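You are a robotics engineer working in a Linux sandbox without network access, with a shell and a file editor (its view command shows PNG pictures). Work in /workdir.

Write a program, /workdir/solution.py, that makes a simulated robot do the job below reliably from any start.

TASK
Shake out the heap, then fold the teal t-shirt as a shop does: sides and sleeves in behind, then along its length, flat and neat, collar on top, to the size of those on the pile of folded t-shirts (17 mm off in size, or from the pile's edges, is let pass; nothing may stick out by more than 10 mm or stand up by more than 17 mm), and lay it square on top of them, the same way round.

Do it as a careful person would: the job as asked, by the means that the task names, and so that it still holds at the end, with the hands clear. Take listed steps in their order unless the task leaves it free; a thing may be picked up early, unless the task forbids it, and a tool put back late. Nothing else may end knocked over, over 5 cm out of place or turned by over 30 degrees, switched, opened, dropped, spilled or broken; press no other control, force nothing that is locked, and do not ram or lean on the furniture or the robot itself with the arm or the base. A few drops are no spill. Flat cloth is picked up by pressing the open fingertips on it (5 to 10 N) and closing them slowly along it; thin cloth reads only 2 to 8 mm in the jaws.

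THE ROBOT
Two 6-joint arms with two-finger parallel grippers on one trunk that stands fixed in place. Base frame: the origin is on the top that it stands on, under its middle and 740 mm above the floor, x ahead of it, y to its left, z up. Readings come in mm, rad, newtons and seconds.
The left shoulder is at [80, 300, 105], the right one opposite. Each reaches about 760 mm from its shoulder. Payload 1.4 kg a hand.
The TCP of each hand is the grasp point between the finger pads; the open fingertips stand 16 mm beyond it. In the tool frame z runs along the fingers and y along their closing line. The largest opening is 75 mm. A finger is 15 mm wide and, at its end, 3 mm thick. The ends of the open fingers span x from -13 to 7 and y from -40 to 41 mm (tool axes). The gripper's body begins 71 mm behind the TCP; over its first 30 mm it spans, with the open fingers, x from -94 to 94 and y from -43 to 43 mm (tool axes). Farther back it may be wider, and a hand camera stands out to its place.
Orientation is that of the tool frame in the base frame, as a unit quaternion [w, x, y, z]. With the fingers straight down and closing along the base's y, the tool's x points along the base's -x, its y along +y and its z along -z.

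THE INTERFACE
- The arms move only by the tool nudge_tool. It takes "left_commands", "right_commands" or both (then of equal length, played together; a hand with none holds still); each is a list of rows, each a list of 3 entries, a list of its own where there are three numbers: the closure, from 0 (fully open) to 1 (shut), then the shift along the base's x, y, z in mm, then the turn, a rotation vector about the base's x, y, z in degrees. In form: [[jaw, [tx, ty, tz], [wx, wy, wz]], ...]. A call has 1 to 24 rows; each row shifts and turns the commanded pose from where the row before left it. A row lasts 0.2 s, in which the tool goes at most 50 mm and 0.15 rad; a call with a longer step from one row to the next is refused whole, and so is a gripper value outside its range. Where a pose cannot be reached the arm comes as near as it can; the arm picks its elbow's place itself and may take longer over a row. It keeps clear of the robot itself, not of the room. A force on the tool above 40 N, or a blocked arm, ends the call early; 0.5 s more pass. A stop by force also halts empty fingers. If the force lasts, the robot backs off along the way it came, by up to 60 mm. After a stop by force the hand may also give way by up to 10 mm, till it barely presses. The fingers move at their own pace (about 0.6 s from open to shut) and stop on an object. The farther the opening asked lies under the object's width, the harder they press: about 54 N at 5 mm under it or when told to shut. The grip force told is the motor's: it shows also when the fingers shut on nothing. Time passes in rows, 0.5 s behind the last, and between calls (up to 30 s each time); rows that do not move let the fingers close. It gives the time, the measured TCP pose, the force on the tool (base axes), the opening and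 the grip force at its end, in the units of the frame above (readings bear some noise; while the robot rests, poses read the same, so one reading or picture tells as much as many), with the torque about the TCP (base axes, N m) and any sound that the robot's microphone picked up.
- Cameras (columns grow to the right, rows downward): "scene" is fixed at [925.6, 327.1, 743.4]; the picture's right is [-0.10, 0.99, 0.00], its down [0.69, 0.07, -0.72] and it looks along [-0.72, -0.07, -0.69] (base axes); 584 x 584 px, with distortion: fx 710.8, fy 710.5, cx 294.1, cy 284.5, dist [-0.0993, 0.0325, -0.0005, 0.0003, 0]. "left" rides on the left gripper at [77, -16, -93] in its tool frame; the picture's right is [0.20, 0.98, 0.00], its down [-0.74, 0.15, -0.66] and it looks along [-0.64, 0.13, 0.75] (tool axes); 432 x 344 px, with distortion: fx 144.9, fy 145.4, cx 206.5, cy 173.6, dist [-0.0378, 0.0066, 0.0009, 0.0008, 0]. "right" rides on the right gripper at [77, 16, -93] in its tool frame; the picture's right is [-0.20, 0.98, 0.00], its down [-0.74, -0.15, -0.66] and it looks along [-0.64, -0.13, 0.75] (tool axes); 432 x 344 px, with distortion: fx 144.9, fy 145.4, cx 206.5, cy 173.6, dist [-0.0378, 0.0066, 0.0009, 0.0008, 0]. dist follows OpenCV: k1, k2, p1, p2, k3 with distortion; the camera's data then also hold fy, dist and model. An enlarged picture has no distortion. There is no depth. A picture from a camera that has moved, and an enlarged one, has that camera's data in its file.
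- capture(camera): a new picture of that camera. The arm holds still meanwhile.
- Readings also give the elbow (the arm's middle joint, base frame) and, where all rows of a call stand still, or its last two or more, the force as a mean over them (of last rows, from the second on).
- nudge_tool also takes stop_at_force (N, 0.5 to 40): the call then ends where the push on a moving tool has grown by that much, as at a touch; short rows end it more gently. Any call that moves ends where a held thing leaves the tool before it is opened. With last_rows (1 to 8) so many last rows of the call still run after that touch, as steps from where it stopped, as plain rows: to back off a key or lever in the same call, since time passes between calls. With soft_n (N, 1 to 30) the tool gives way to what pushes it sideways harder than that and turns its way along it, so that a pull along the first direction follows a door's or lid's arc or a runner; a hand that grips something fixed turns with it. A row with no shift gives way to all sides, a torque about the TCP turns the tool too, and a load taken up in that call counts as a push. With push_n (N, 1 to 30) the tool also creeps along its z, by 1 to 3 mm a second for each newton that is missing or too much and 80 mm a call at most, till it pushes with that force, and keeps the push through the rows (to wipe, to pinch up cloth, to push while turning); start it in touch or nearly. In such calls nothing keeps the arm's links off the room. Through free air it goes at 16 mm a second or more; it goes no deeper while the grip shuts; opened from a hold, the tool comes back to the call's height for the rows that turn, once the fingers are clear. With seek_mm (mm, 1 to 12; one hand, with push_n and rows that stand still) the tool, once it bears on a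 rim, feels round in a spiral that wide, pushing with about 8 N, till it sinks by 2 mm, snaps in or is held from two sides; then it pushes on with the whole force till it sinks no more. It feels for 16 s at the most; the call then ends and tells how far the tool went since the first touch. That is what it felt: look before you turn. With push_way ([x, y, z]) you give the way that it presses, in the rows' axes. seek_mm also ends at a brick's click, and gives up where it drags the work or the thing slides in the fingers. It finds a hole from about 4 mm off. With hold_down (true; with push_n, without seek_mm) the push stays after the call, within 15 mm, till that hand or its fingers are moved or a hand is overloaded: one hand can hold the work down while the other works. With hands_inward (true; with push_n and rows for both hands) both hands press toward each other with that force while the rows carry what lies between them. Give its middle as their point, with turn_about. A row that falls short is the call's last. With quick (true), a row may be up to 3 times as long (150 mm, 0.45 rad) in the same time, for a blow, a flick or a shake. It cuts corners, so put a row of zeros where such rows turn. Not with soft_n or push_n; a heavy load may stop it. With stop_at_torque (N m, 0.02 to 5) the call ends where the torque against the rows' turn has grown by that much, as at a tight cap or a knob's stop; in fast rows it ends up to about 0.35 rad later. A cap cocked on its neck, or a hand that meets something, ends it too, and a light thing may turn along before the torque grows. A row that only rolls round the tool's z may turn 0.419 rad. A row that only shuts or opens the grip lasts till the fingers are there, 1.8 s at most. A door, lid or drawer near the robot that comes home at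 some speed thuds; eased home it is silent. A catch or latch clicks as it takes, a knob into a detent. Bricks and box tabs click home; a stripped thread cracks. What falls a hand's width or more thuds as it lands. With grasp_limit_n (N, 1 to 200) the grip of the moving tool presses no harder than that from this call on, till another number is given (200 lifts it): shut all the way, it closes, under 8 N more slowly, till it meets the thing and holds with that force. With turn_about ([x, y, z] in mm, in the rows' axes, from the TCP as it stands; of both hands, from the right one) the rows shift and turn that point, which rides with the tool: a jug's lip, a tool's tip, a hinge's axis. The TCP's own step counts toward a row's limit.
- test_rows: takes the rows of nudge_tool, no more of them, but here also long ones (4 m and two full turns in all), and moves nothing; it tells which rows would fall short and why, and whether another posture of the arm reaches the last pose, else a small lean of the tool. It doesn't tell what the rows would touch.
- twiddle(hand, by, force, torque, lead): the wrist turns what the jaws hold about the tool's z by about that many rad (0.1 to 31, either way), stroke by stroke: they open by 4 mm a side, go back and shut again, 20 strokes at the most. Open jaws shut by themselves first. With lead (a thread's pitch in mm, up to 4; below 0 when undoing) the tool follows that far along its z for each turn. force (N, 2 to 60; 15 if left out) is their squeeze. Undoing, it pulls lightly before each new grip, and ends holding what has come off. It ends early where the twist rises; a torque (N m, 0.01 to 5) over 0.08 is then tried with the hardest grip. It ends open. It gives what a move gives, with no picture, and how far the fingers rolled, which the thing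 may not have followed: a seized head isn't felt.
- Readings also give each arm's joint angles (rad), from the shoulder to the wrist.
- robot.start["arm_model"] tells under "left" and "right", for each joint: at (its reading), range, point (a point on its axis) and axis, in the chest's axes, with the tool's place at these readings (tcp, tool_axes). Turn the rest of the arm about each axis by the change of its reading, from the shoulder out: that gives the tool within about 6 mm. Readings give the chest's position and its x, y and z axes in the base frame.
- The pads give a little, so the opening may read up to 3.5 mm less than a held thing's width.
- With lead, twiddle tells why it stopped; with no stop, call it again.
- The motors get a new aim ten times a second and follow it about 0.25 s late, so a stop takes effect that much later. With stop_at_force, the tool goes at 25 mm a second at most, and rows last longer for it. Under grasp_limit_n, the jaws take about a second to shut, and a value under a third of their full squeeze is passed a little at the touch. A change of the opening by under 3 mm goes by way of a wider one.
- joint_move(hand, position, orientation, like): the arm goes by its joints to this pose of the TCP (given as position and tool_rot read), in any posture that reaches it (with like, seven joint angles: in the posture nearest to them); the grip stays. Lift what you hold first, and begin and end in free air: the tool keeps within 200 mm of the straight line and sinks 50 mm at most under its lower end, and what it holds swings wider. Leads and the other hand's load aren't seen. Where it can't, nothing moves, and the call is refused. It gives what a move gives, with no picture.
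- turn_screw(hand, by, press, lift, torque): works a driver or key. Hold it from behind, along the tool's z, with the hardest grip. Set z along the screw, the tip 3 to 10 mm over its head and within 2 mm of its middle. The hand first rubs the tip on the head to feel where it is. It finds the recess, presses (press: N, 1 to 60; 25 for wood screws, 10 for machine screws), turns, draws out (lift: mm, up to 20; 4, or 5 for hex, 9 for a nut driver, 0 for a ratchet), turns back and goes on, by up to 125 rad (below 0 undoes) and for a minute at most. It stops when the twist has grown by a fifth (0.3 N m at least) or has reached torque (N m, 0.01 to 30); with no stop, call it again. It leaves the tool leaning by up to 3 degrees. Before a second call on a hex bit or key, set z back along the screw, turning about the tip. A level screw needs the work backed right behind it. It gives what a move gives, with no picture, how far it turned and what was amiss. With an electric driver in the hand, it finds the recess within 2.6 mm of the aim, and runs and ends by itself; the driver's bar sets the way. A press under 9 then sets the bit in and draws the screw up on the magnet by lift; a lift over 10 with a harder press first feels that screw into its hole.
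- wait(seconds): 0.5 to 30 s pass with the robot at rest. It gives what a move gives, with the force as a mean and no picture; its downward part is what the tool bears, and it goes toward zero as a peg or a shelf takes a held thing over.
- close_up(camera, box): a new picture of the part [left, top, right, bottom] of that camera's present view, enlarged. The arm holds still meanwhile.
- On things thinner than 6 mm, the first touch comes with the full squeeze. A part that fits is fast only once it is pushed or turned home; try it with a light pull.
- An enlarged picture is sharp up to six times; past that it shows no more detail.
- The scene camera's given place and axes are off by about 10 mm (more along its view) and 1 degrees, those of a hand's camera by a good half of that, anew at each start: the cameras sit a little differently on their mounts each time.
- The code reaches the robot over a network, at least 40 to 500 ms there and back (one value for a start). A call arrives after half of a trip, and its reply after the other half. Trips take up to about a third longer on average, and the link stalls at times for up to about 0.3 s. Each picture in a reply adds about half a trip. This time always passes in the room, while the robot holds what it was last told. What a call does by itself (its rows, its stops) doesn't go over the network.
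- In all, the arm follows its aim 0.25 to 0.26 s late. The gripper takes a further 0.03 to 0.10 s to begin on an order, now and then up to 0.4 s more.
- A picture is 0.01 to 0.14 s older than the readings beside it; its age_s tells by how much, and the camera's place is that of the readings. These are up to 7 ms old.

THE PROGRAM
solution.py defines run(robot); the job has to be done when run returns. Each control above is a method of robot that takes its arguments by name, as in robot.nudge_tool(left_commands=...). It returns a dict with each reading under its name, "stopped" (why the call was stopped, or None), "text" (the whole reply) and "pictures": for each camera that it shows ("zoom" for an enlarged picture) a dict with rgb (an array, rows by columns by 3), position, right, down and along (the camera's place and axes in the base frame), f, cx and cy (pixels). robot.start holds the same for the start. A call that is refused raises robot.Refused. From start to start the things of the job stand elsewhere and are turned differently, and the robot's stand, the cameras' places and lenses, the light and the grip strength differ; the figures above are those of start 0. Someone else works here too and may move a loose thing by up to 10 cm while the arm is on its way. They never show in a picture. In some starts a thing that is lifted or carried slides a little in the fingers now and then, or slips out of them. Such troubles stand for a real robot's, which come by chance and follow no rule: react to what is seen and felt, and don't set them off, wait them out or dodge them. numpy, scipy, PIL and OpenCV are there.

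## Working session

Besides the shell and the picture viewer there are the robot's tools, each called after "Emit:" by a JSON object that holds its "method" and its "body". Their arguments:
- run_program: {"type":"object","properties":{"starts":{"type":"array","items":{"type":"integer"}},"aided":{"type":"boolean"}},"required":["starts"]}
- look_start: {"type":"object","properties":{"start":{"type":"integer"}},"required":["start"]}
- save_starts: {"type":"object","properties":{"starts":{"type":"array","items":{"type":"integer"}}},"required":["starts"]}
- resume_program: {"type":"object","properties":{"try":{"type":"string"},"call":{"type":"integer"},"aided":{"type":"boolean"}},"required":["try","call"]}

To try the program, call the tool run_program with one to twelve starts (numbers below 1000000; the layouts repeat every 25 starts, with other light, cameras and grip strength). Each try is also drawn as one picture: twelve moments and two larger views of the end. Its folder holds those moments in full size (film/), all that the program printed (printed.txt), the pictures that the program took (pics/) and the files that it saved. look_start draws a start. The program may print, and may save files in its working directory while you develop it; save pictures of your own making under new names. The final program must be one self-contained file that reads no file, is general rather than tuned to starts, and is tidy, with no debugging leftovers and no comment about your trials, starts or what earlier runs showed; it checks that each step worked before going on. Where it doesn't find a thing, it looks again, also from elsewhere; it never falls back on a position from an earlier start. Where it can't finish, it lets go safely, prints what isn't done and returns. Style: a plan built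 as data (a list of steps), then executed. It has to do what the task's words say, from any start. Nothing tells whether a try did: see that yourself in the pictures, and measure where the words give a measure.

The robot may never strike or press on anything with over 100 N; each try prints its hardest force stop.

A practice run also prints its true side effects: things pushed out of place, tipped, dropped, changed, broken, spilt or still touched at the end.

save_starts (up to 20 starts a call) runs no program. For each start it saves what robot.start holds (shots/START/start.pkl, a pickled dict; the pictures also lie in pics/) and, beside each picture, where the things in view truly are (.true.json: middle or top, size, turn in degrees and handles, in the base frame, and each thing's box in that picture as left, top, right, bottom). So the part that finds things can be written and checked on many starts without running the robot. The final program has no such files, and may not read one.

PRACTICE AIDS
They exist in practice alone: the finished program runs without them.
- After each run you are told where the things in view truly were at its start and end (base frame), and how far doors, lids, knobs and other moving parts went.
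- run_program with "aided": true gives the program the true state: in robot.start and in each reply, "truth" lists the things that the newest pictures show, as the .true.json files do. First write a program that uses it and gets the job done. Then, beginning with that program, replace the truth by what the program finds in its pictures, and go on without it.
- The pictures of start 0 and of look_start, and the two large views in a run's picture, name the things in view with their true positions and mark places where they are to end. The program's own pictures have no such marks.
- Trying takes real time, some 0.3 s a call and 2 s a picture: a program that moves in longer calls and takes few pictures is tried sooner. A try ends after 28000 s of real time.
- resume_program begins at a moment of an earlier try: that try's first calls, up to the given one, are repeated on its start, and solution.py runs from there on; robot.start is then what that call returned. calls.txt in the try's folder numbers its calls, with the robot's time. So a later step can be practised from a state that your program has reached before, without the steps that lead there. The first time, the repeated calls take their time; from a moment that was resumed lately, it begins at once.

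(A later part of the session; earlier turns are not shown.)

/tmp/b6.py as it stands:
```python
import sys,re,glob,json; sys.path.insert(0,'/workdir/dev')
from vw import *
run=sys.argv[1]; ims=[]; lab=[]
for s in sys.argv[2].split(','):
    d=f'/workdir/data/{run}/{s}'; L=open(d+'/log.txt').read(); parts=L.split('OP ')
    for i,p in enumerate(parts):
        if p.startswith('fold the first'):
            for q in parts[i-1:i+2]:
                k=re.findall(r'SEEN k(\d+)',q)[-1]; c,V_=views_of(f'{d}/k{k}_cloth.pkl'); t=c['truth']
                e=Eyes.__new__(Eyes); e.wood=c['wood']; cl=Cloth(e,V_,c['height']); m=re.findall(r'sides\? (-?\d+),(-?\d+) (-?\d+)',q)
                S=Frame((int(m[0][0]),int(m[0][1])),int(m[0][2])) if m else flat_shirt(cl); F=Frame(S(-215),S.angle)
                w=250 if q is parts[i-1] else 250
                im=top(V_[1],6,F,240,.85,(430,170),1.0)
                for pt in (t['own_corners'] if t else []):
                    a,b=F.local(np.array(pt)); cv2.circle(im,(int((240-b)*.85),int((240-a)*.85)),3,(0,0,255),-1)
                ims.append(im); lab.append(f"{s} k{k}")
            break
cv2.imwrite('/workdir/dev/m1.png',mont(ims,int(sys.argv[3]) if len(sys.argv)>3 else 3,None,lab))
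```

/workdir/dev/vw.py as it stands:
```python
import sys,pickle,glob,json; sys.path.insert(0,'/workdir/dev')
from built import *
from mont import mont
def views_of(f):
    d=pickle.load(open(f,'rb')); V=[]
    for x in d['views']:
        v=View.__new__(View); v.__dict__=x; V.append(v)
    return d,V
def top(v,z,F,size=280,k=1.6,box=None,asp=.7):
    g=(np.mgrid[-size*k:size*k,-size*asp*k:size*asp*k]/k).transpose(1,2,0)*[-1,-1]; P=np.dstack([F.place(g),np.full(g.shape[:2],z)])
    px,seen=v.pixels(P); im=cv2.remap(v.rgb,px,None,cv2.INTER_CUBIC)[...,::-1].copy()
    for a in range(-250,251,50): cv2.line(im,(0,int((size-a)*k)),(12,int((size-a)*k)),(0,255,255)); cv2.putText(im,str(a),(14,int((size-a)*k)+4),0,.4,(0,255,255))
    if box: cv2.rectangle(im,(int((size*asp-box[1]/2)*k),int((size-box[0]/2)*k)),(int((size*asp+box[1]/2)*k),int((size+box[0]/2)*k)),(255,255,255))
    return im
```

View /workdir/dev/m1.png

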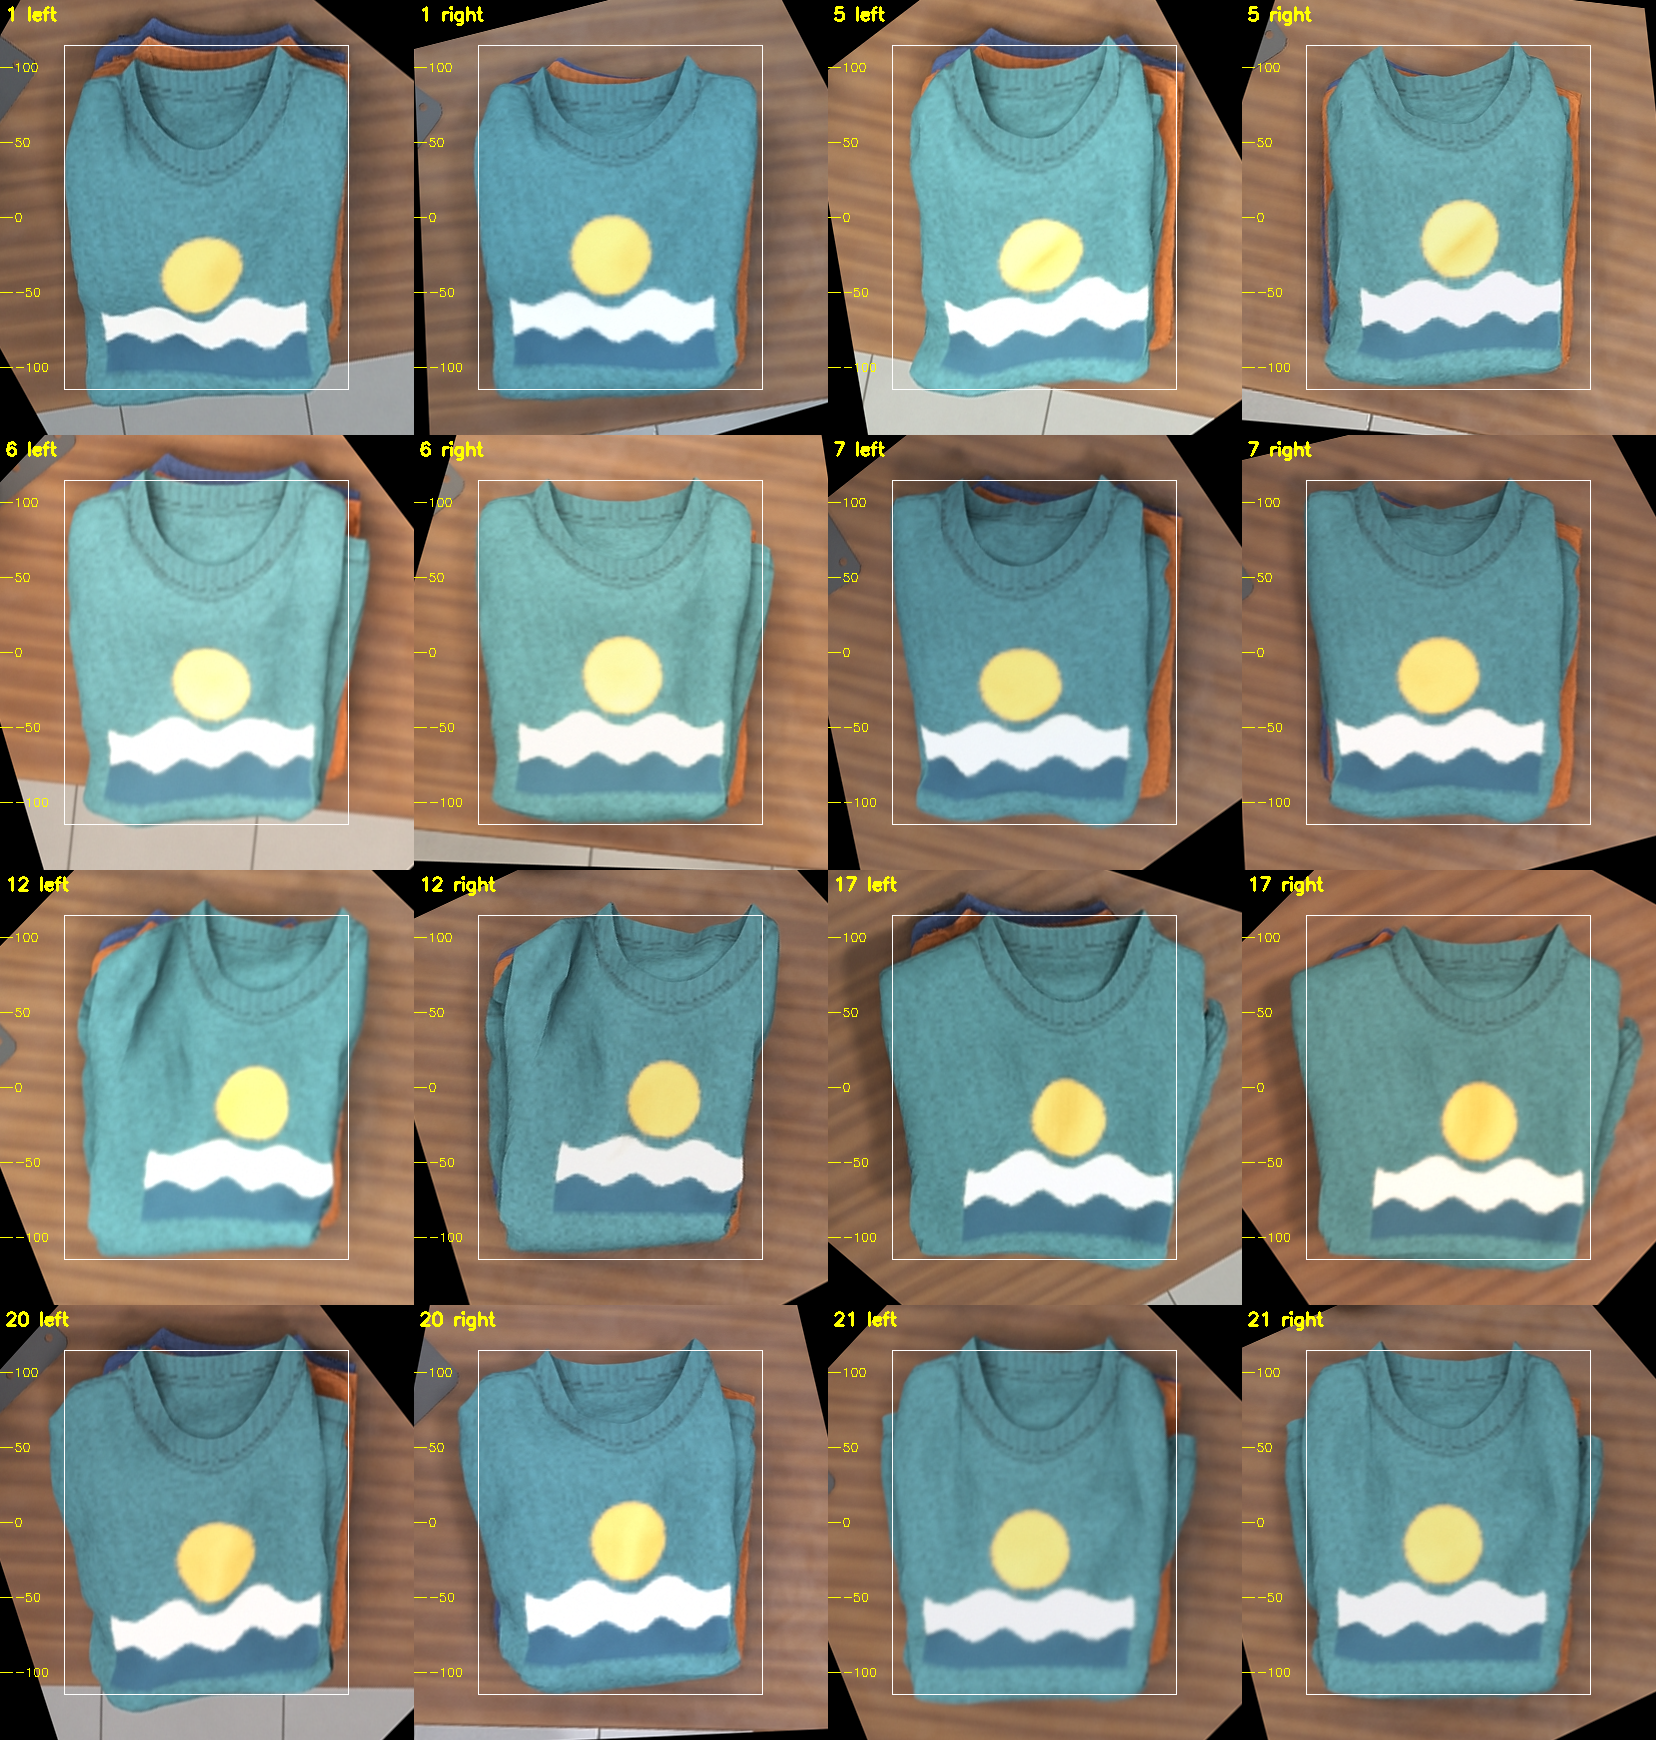

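```bash
cd /workdir/dev; awk '/^OP lay it/{f=1} f{print} /^FAULTS/{if(f)exit}' /workdir/data/054/1/log.txt | cut -c1-250
```

```text
OP lay it flat from its hem min 16
  place 560,-10 -30 cost 243
  stance 219 ['l yaw -26 tilt 5 lean 0', 'r yaw -26 tilt 30 lean -0']
  pinch.travel t=162.3 r19 | l 529,312,182 e -11,0,2 F -3,0,-3 op 38.0 | r 413,30,176 e -7,-7,44 F -1,-3,-2 op 38.2 gap 153  
  pinch.travel t=163.8 r2 | l 554,311,134 e -1,1,2 F -2,0,0 op 38.0 | r 421,40,131 e 0,3,-1 F -2,-4,-1 op 38.2 gap 102  
  hang_and_lay.pinch t=166.6 r4 | l 545,292,40 e 1,4,7 F -2,0,0 op 38.0 | r 430,60,35 e -1,1,1 F 2,3,1 op 38.2 gap 84  
  pinch.press t=169.3 r15 | l 543,290,3 e -1,1,2 F 4,0,9 op 36.8 | r 428,60,6 e -3,0,2 F 0,0,7 op 38.2 gap 95  
  pinch.shut t=171.1 r18 | l 542,285,3 e 4,9,3 F 5,0,6 op 2.4 | r 433,69,6 e -5,-3,2 F -2,-3,5 op 3.1 gap 79  
  pinch.shut t=172.1 r11 | l 542,285,3 e 4,9,3 F 4,1,7 op 2.4 | r 433,69,6 e -5,-3,2 F -2,-1,6 op 3.1 gap 79  
  carry.carry t=177.9 r51 | l 288,303,460 e 25,5,-1 F 0,0,1 op 2.4 | r 173,97,466 e 28,4,5 F 0,1,1 op 2.9 gap 113  
  carry.carry t=179.3 r10 | l 256,296,459 e -7,-1,-2 F 0,1,1 op 2.4 | r 146,94,456 e 0,0,-5 F 0,1,2 op 2.9 gap 110  
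     gl006 [[[142,99,436],[252,296,455],[225,349,120],[108,57,124]],[141,193,46]] 0.19 477.0
  carry.carry t=185.5 r46 | l 543,133,94 e -10,6,1 F -3,2,-3 op 2.4 | r 424,-72,86 e -78,40,75 F -2,0,-1 op 2.9 gap 100  
  carry.carry t=187.7 r18 | l 619,90,17 e 0,-2,7 F -3,1,0 op 2.4 | r 502,-110,11 e 0,2,1 F -2,0,0 op 2.6 gap 90  
  release.grip t=188.9 r9 | l 622,88,19 e 4,-3,9 F -2,1,1 op 37.6 | r 504,-108,13 e 3,3,3 F -2,0,0 op 37.0 gap 87  
  hang_and_lay.release t=190.4 r8 | l 620,92,89 e 2,0,-1 F 0,0,-1 op 37.6 | r 507,-111,92 e 5,1,2 F 1,1,-1 op 37.0 gap 86  
  overlook.travel t=196.2 r6 | l 400,192,384 e 48,-11,-25 F 1,-1,2 op 0.0 | r 347,-104,380 e 40,14,-29 F 1,0,-2 op 0.1 gap 185  
  overlook.travel t=197.8 r1 | l 349,205,413 e -2,2,4 F 0,0,3 op 0.0 | r 305,-121,414 e -2,-3,5 F 0,0,-2 op 0.1 gap 229  
SEEN k007 area 136932 mid 379,88 print 328,116 ('[[[508,-115,2],[630,126,2],[359,275,1],[212,11,1]],[191,190,2]]', 0.91, 37.0)
  hem? 148 -1,0,-3,1,-11,-6,2,8,2,1,-1,-3,1,0,0,1
  flat? 441 0,0,0,0,-1,-1,1,4,1,0,-11,0,7,4,1,-3 -162,3
OP fold the first side in behind min 20
  place 320,-30 222 cost 306
  stance 52 ['l yaw -28 tilt 27 lean 0', 'r yaw -28 tilt 30 lean -0']
  pinch.travel t=211.1 r23 | l 183,109,167 e 22,-11,35 F 1,0,0 op 37.9 | r 519,-83,181 e -16,3,50 F -2,-2,-1 op 37.8 gap 185  
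  pinch.travel t=212.6 r3 | l 159,119,134 e -2,-2,2 F 1,-1,2 op 37.9 | r 539,-81,135 e 3,6,3 F -3,-3,-3 op 37.8 gap 172  
  hang_and_lay.pinch t=215.4 r6 | l 180,114,34 e -3,5,0 F 0,0,1 op 37.9 | r 511,-78,25 e -3,-3,-9 F 3,2,1 op 37.8 gap 167  
  pinch.press t=218.1 r23 | l 183,108,5 e 0,0,2 F -2,1,14 op 37.2 | r 512,-73,3 e -2,1,-1 F 0,0,9 op 37.2 gap 174  
  pinch.shut t=219.9 r21 | l 186,110,5 e 3,2,2 F -1,2,12 op 3.1 | r 514,-72,3 e 0,2,0 F -2,-1,7 op 3.3 gap 175  
  pinch.shut t=220.9 r10 | l 186,110,5 e 3,2,2 F -1,2,13 op 3.1 | r 514,-72,3 e 0,2,0 F -3,-2,7 op 3.3 gap 175  
  carry.carry t=225.9 r49 | l 384,295,352 e -2,2,-3 F 0,0,-4 op 3.0 | r 642,3,342 e -6,1,-13 F -2,-1,-3 op 3.2 gap 212  
     gl008 [[[645,-3,298],[677,50,133],[456,289,53],[410,247,201]],[366,321,292]] 0.19 370.0
  carry.carry t=232.0 r49 | l 194,116,10 e 5,1,2 F -2,2,1 op 3.0 | r 453,-168,8 e 2,7,0 F 3,3,3 op 3.1 gap 186  
  release.grip t=233.2 r10 | l 192,114,10 e 3,-2,2 F -2,1,0 op 37.9 | r 453,-173,9 e 2,2,1 F 2,1,2 op 38.1 gap 188  
  hang_and_lay.release t=234.6 r11 | l 194,108,94 e 5,-8,6 F 0,0,0 op 37.9 | r 456,-173,85 e 4,3,-3 F 0,1,0 op 38.1 gap 191  
  overlook.travel t=240.3 r6 | l 341,164,364 e -8,-33,-45 F -2,-1,-3 op 0.0 | r 358,-141,369 e 34,2,-40 F 1,1,1 op 0.0 gap 179  
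  overlook.travel t=242.2 r3 | l 352,197,409 e 2,0,-1 F 0,0,-3 op 0.0 | r 320,-144,413 e -5,-1,4 F 0,1,2 op 0.0 gap 237  
SEEN k009 area 107808 mid 402,60 print 330,73 ('[[[505,-136,2],[625,0,9],[448,256,4],[325,154,1]],[213,177,2]]', 0.72, 28.0)
  sides? 218,189 134 -2,-1,-1,-1,0,0,2,2,1,0,-1,-1,-5,0,1,4,2 -440,3 -161,0
OP fold the second side in behind min 23
  stance 19 ['l yaw -46 tilt 5 lean -0', 'r yaw 139 tilt -32 lean 0']
  pinch.travel t=252.4 r15 | l 312,195,228 e -5,0,6 F 2,0,1 op 38.0 | r 472,-146,234 e -10,-4,-3 F -3,-2,-2 op 37.6 gap 205  
  pinch.travel t=256.8 r4 | l 281,233,132 e 2,-1,0 F 0,-1,1 op 38.0 | r 579,-72,132 e -2,-1,0 F -2,-4,-2 op 37.6 gap 111  
  fold_second_side.pinch t=259.5 r4 | l 297,216,33 e 1,0,-1 F -1,1,1 op 38.0 | r 568,-49,46 e 4,4,12 F -3,-2,0 op 37.6 gap 75  
  pinch.press t=262.2 r14 | l 295,216,2 e -1,0,2 F 0,1,10 op 36.8 | r 564,-50,3 e 0,4,-1 F -1,1,8 op 36.9 gap 73  
  pinch.shut t=264.0 r16 | l 295,216,2 e -1,-1,1 F 1,0,12 op 3.0 | r 565,-50,3 e 1,3,-1 F 0,1,7 op 3.3 gap 74  
  pinch.shut t=265.0 r10 | l 295,216,2 e -1,-1,1 F 1,0,12 op 3.0 | r 565,-50,3 e 1,3,-1 F 0,2,6 op 3.3 gap 74  
  carry.carry t=268.5 r35 | l 189,125,176 e 1,2,1 F 1,1,-2 op 3.0 | r 461,-154,143 e -2,5,-5 F 1,4,1 op 3.3 gap 103  
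     gl010 [[[493,-121,2],[483,-139,88],[253,108,29],[327,157,2]],[160,126,109]] 0.27 187.0
  carry.carry t=274.0 r50 | l 296,219,9 e 5,-3,1 F 0,-1,2 op 3.0 | r 567,-57,13 e -2,1,5 F -4,-4,0 op 3.3 gap 109  
  release.grip t=276.0 r20 | l 295,221,7 e 4,-1,-1 F 0,-1,2 op 37.8 | r 567,-58,14 e -1,0,6 F 1,1,0 op 36.9 gap 111  
  fold_second_side.release t=277.4 r13 | l 299,217,90 e 7,-5,2 F 0,0,-1 op 37.8 | r 571,-56,80 e 2,2,-8 F 1,0,-1 op 36.9 gap 113  
  overlook.travel t=283.1 r5 | l 326,156,260 e 3,0,-9 F 0,-1,-2 op 0.0 | r 422,-124,261 e 5,2,-1 F 1,1,3 op 0.0 gap 183  
  overlook.travel t=287.1 r5 | l 327,154,413 e -2,2,4 F 0,0,-1 op 0.0 | r 315,-138,412 e -4,-3,2 F -1,2,3 op 0.0 gap 197  
SEEN k011 area 70096 mid 385,30 print 341,77 ('[[[512,-123,2],[552,-91,2],[266,102,10],[342,169,1]],[228,183,2]]', 0.48, 29.0)
  sides? 230,192 134 -2,-2,-2,-1,-1,-1,0,-1,-2,-3,-4,-1,-1,-1,-2,-2,-2,-2,-2,-2,-2,-2,-2,-3,0,3,2,0 -436,4 -160,-1
OP fold it along its length onto the pile min 27
  overlook.travel t=293.2 r9 | l 244,60,411 e -7,1,2 F 0,1,0 op 0.0 | r 353,-212,410 e -3,5,1 F 0,1,2 op 0.0 gap 222  
  stance 132 ['l yaw 49 tilt -33 lean 0', 'r yaw 44 tilt 22 lean -0']
  pinch.travel t=303.5 r16 | l 434,70,170 e -5,-14,38 F -2,0,-1 op 75.4 | r 297,-52,245 e -32,-29,112 F 1,1,0 op 74.7 gap 97  
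  pinch.travel t=304.9 r2 | l 445,84,141 e 6,1,9 F 1,0,1 op 75.4 | r 328,-21,131 e -1,1,-2 F 0,0,2 op 74.7 gap 44  
  fold_onto_pile.pinch t=307.5 r4 | l 425,68,35 e 3,1,0 F -3,1,-1 op 75.4 | r 343,-8,36 e -4,-2,1 F 0,0,0 op 74.7 gap 34  
  pinch.press t=309.7 r15 | l 425,69,7 e 2,3,2 F 0,-1,12 op 75.3 | r 343,-7,5 e -3,-2,1 F -1,-1,8 op 74.7 gap 35  
  pinch.shut t=312.9 r59 | l 421,68,8 e -1,1,3 F -2,1,10 op 7.0 | r 341,-2,5 e -6,3,1 F -3,-1,8 op 7.9 gap 33  
  pinch.shut t=313.9 r28 | l 421,68,8 e -1,1,3 F -1,0,10 op 7.0 | r 341,-2,5 e -6,3,1 F -3,-1,8 op 7.9 gap 33  
  carry.carry t=318.0 r66 | l 418,67,278 e -5,-1,2 F -2,-1,-1 op 6.8 | r 344,-7,277 e -1,0,0 F -1,2,-2 op 7.4 gap 29  
     [[[385,16,106],[430,74,92],[352,19,161],[420,30,147]],[362,61,85],[[469,53,103],[406,122,100],[302,20,97],[404,-42,119]]] 0.11 310.0
  carry.carry t=321.9 r42 | l 219,-49,277 e 0,-4,4 F 1,-1,1 op 6.8 | r 128,-108,273 e -1,-2,0 F 1,0,1 op 7.4 gap 33  
     gl013 [[[171,-95,100],[228,-39,89],[141,-85,156],[206,-86,140]],[165,-47,83]] 0.11 304.0
  carry.carry t=328.1 r84 | l 339,-219,71 e -1,1,2 F -4,4,-1 op 6.8 | r 248,-276,67 e -2,5,-3 F 0,2,2 op 7.4 gap 26  
    ['l yaw 58 tilt -45 lean 0', 'r yaw 30 tilt 2 lean -28']
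     gl014 [[[203,-159,46],[264,-95,50],[205,-189,69],[245,-163,49]],[191,-111,43]] 0.23 94.0
  release.grip t=330.1 r29 | l 342,-223,75 e 2,-3,5 F -4,3,-2 op 37.9 | r 252,-281,68 e 1,0,-2 F 0,1,0 op 37.2 gap 26  
  fold_onto_pile.release t=332.4 r33 | l 368,-257,140 e 2,0,-17 F -1,1,0 op 37.9 | r 279,-319,162 e 3,-1,4 F 1,0,1 op 37.2 gap 39  
  overlook.travel t=338.0 r8 | l 246,62,412 e -5,3,3 F 0,0,1 op 0.0 | r 296,-267,203 e -2,-2,-3 F 0,-1,-2 op 0.0 gap 233  
  overlook.travel t=342.6 r7 | l 246,62,412 e -5,3,3 F 0,-1,1 op 0.0 | r 355,-216,408 e -1,0,-2 F 0,1,-3 op 0.0 gap 223  
SEEN k015 area 36072 mid 255,-198 print 282,-234 ('[[[202,-159,45],[266,-95,48],[204,-190,68],[244,-163,48]],[196,-115,43]]', 0.26, 87.0)
RESULT back,right,front,left 7,-4,-8,0 size -1,-4 bulges 10,4,3 hump 16.0 pile 217 178 31.5
     [[[202,-159,45],[266,-95,48],[204,-190,68],[244,-163,48]],[196,-115,43],[[376,-223,60],[274,-62,52],[132,-169,50],[258,-328,65]]] 0.26 87.0
FAULTS ['a part stands up']
```

```bash
cd /workdir/dev; cat /tmp/b2.py; python /tmp/b2.py 054; python /tmp/b2.py 053; python /tmp/b6.py 054 1,5,6,7,20 6
```

```text
import sys,re,glob,json; sys.path.insert(0,'/workdir/dev')
from vw import *
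def f(F,p): a,b=F.local(np.array(p)); return f"({-a:4.0f},{b:4.0f},{p[2]:3.0f})"
for run in sys.argv[1:]:
  for d in sorted(glob.glob(f'/workdir/data/{run}/*'),key=lambda x:int(x.split('/')[-1])):
    L=open(d+'/log.txt').read()
    var=re.search(r'VARIANT (.*)',L); 
    parts=L.split('OP ')
    for i,p in enumerate(parts):
        if p.startswith('fold it along') and 'RESULT' in p:
            pre=parts[i-1]
            m=re.findall(r'sides\? (-?\d+),(-?\d+) (-?\d+)',pre)[-1]; F=Frame((int(m[0]),int(m[1])),int(m[2]))
            t0=re.findall(r"SEEN.*\('(.*)', ([\d.]+), ([\d.]+)\)",pre)[-1]; t1=re.findall(r"SEEN.*\('(.*)', ([\d.]+), ([\d.]+)\)",p)[0]
            A,B=(json.loads(x)[0] for x in(t0[0],t1[0]))
            T=pickle.load(open(sorted(glob.glob(d+'/k*_truth.pkl'))[0],'rb'))['truth']
            o=[t for t in T if 'orange' in t['name']]
            if not o: continue
            o=o[0]; P=Frame(o['centre'],o['yaw']+90); 
            if P.ahead@heading(135)<0 and not d.endswith('24'): P=Frame(o['centre'],o['yaw']-90)
            P=Frame(P(112),P.angle)
            print(run,d.split('/')[-1].rjust(2),'strip',*[f(F,a) for a in A],t0[2],re.findall(r"'half': (\d+)",var.group(1)) if var else '')
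            print('       final',*[f(P,a) for a in B],t1[2],re.findall('RESULT \S+ (\S+)',p)[0],'neck',f(P,json.loads(t1[0])[1]))
054  1 strip ( 422,  16,  2) ( 427, -35,  2) (  90,  37, 10) (  94, -65,  1) 29.0 ['52']
       final (  61,  28, 45) (  45, -61, 48) (  87,  44, 68) (  88,  -4, 48) 87.0 7,-4,-8,0 neck (  21,   7, 43)
054  5 strip ( 426,  13,  2) ( 442, -31,  2) ( 101,   6,  9) (  88, -52,  1) 34.0 ['52']
       final (  41,  22, 52) (  27, -43, 46) (  93,   7, 63) (  70, -35, 69) 89.0 -3,-12,1,-14 neck (  16,   7, 43)
054  6 strip ( 426,  18,  2) ( 426, -30,  2) (  87,  20,  5) (  84, -74,  1) 29.0 ['61']
       final (  24,  53, 48) (  38, -49, 52) (  82,  38, 58) (  74, -28, 66) 84.0 -1,5,1,-4 neck (   7,   3, 43)
054  7 strip ( 431,   5,  2) ( 441, -47,  2) ( 112,  29,  5) ( 107,  -1, 17) 28.0 ['52']
       final (  42,  18, 56) (  33, -67, 47) ( 100,  48, 64) (  57, -18, 57) 86.0 -3,-9,-3,1 neck (  15,  10, 43)
054  8 strip ( 383,  15,  2) ( 372, -51,  2) (  62,   6,  4) (  81, -57,  1) 41.0 ['61']
       final (  82,  37, 43) (  85, -45, 44) (  54,  21, 45) (  82, -37, 53) 97.0 17,-13,4,-2 neck (   9,  28, 43)
054 12 strip ( 423,  23,  2) ( 438, -26,  2) (  92, -17,  3) ( 114, -11, 10) 31.0 ['61']
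       final (  53,  48, 50) (  24, -66, 43) (  63, -46, 66) (  54,   6, 53) 91.0 -4,11,5,-8 neck (   4, -38, 43)
054 17 strip ( 434,  73,  2) ( 412, -88,  2) ( 129,  10,  9) ( 106, -26,  1) 39.0 ['61']
       final (  45,  70, 61) (  64,-126, 42) (  52,   5, 49) (  89,   3, 47) 80.0 7,34,-7,11 neck (  12, -17, 43)
054 20 strip ( 424,  26,  2) ( 440, -10,  3) (  98,  37, 12) ( 106,  -8, 15) 31.0 ['52']
       final (  48,  33, 50) (  31, -49, 47) (  87,  42, 68) (  65,  -9, 49) 87.0 -2,-6,5,10 neck (   6,   6, 43)
054 21 strip ( 399,  17,  4) ( 427, -50,  8) ( 105,  34,  8) ( 129,  -6,  1) 31.0 ['61']
       final (  39,  70, 43) (  53, -87, 59) (  68,  38, 54) (  79,  -3, 46) 79.0 1,7,3,8 neck (   1,   1, 43)
053  1 strip ( 430,  22,  2) ( 414, -36,  3) (  95, -35,  1) ( 103, -19,  1) 36.0 ['38']
       final (  64,  79, 53) (  96, -27, 45) (  87, -10, 43) (  83,  35, 42) 91.0 14,3,1,12 neck (  11,   7, 43)
053  6 strip ( 413,  -2,  2) ( 423, -47,  2) (  85,  10, 15) ( 103,  31, 17) 36.0 ['38']
       final (  26,  39, 50) (  24, -60, 46) (  67,  23, 61) ( 112,  43, 72) 84.0 9,20,4,1 neck (  11, -12, 43)
053  7 strip ( 431,   2,  2) ( 417, -38,  2) ( 100,   2, 10) ( 107, -79,  2) 39.0 ['44']
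       final (  39,   5, 46) (  45, -73, 44) (  62,  22, 59) (  84, -36, 67) 94.0 5,0,8,0 neck (   4,   1, 43)
053  8 strip ( 427,  12,  2) ( 429, -70,  2) ( 108, -25, 13) ( 112, -34,  8) 32.0 ['32']
       final (  15,  50, 47) (  50, -80, 56) (  81, -43, 50) (  84,  10, 53) 81.0 7,24,11,-2 neck (   6, -11, 43)
053 12 strip ( 424,  16,  2) ( 427, -67,  2) ( 100, -47,  1) ( 104, -19,  1) 30.0 ['44']
       final (  25,  46, 48) (  17, -50, 47) (  70,   1, 53) (  69,   8, 62) 84.0 0,24,3,4 neck (  14, -24, 43)
053 17 strip ( 440,  60,  2) ( 444, -32,  2) ( 104,  33,  6) ( 120, -51,  1) 30.0 ['32']
       final (  34,  64, 52) (  49, -39, 48) (  67,  19, 61) (  93, -22, 51) 86.0 9,18,3,4 neck (  14, -13, 43)
053 20 strip ( 429,  25,  2) ( 428,  -8,  1) (  94,  39, 16) ( 112, -27,  1) 29.0 ['38']
       final (  51,  23, 71) (  40, -40, 47) (  63,   9, 65) (  89,   5, 46) 85.0 3,21,3,4 neck (  14, -11, 43)
053 21 strip ( 417,  29,  2) ( 428, -58,  2) ( 100,  50, 16) ( 119, -40,  1) 32.0 ['44']
       final (  49,  26, 49) (  36, -61, 54) (  63,  22, 63) (  75,  -7, 48) 90.0 2,14,5,7 neck (  10, -13, 43)/tmp/b2.py:22: SyntaxWarning: invalid escape sequence '\S'
  print('       final',*[f(P,a) for a in B],t1[2],re.findall('RESULT \S+ (\S+)',p)[0],'neck',f(P,json.loads(t1[0])[1]))
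/tmp/b2.py:22: SyntaxWarning: invalid escape sequence '\S'
  print('       final',*[f(P,a) for a in B],t1[2],re.findall('RESULT \S+ (\S+)',p)[0],'neck',f(P,json.loads(t1[0])[1]))
```

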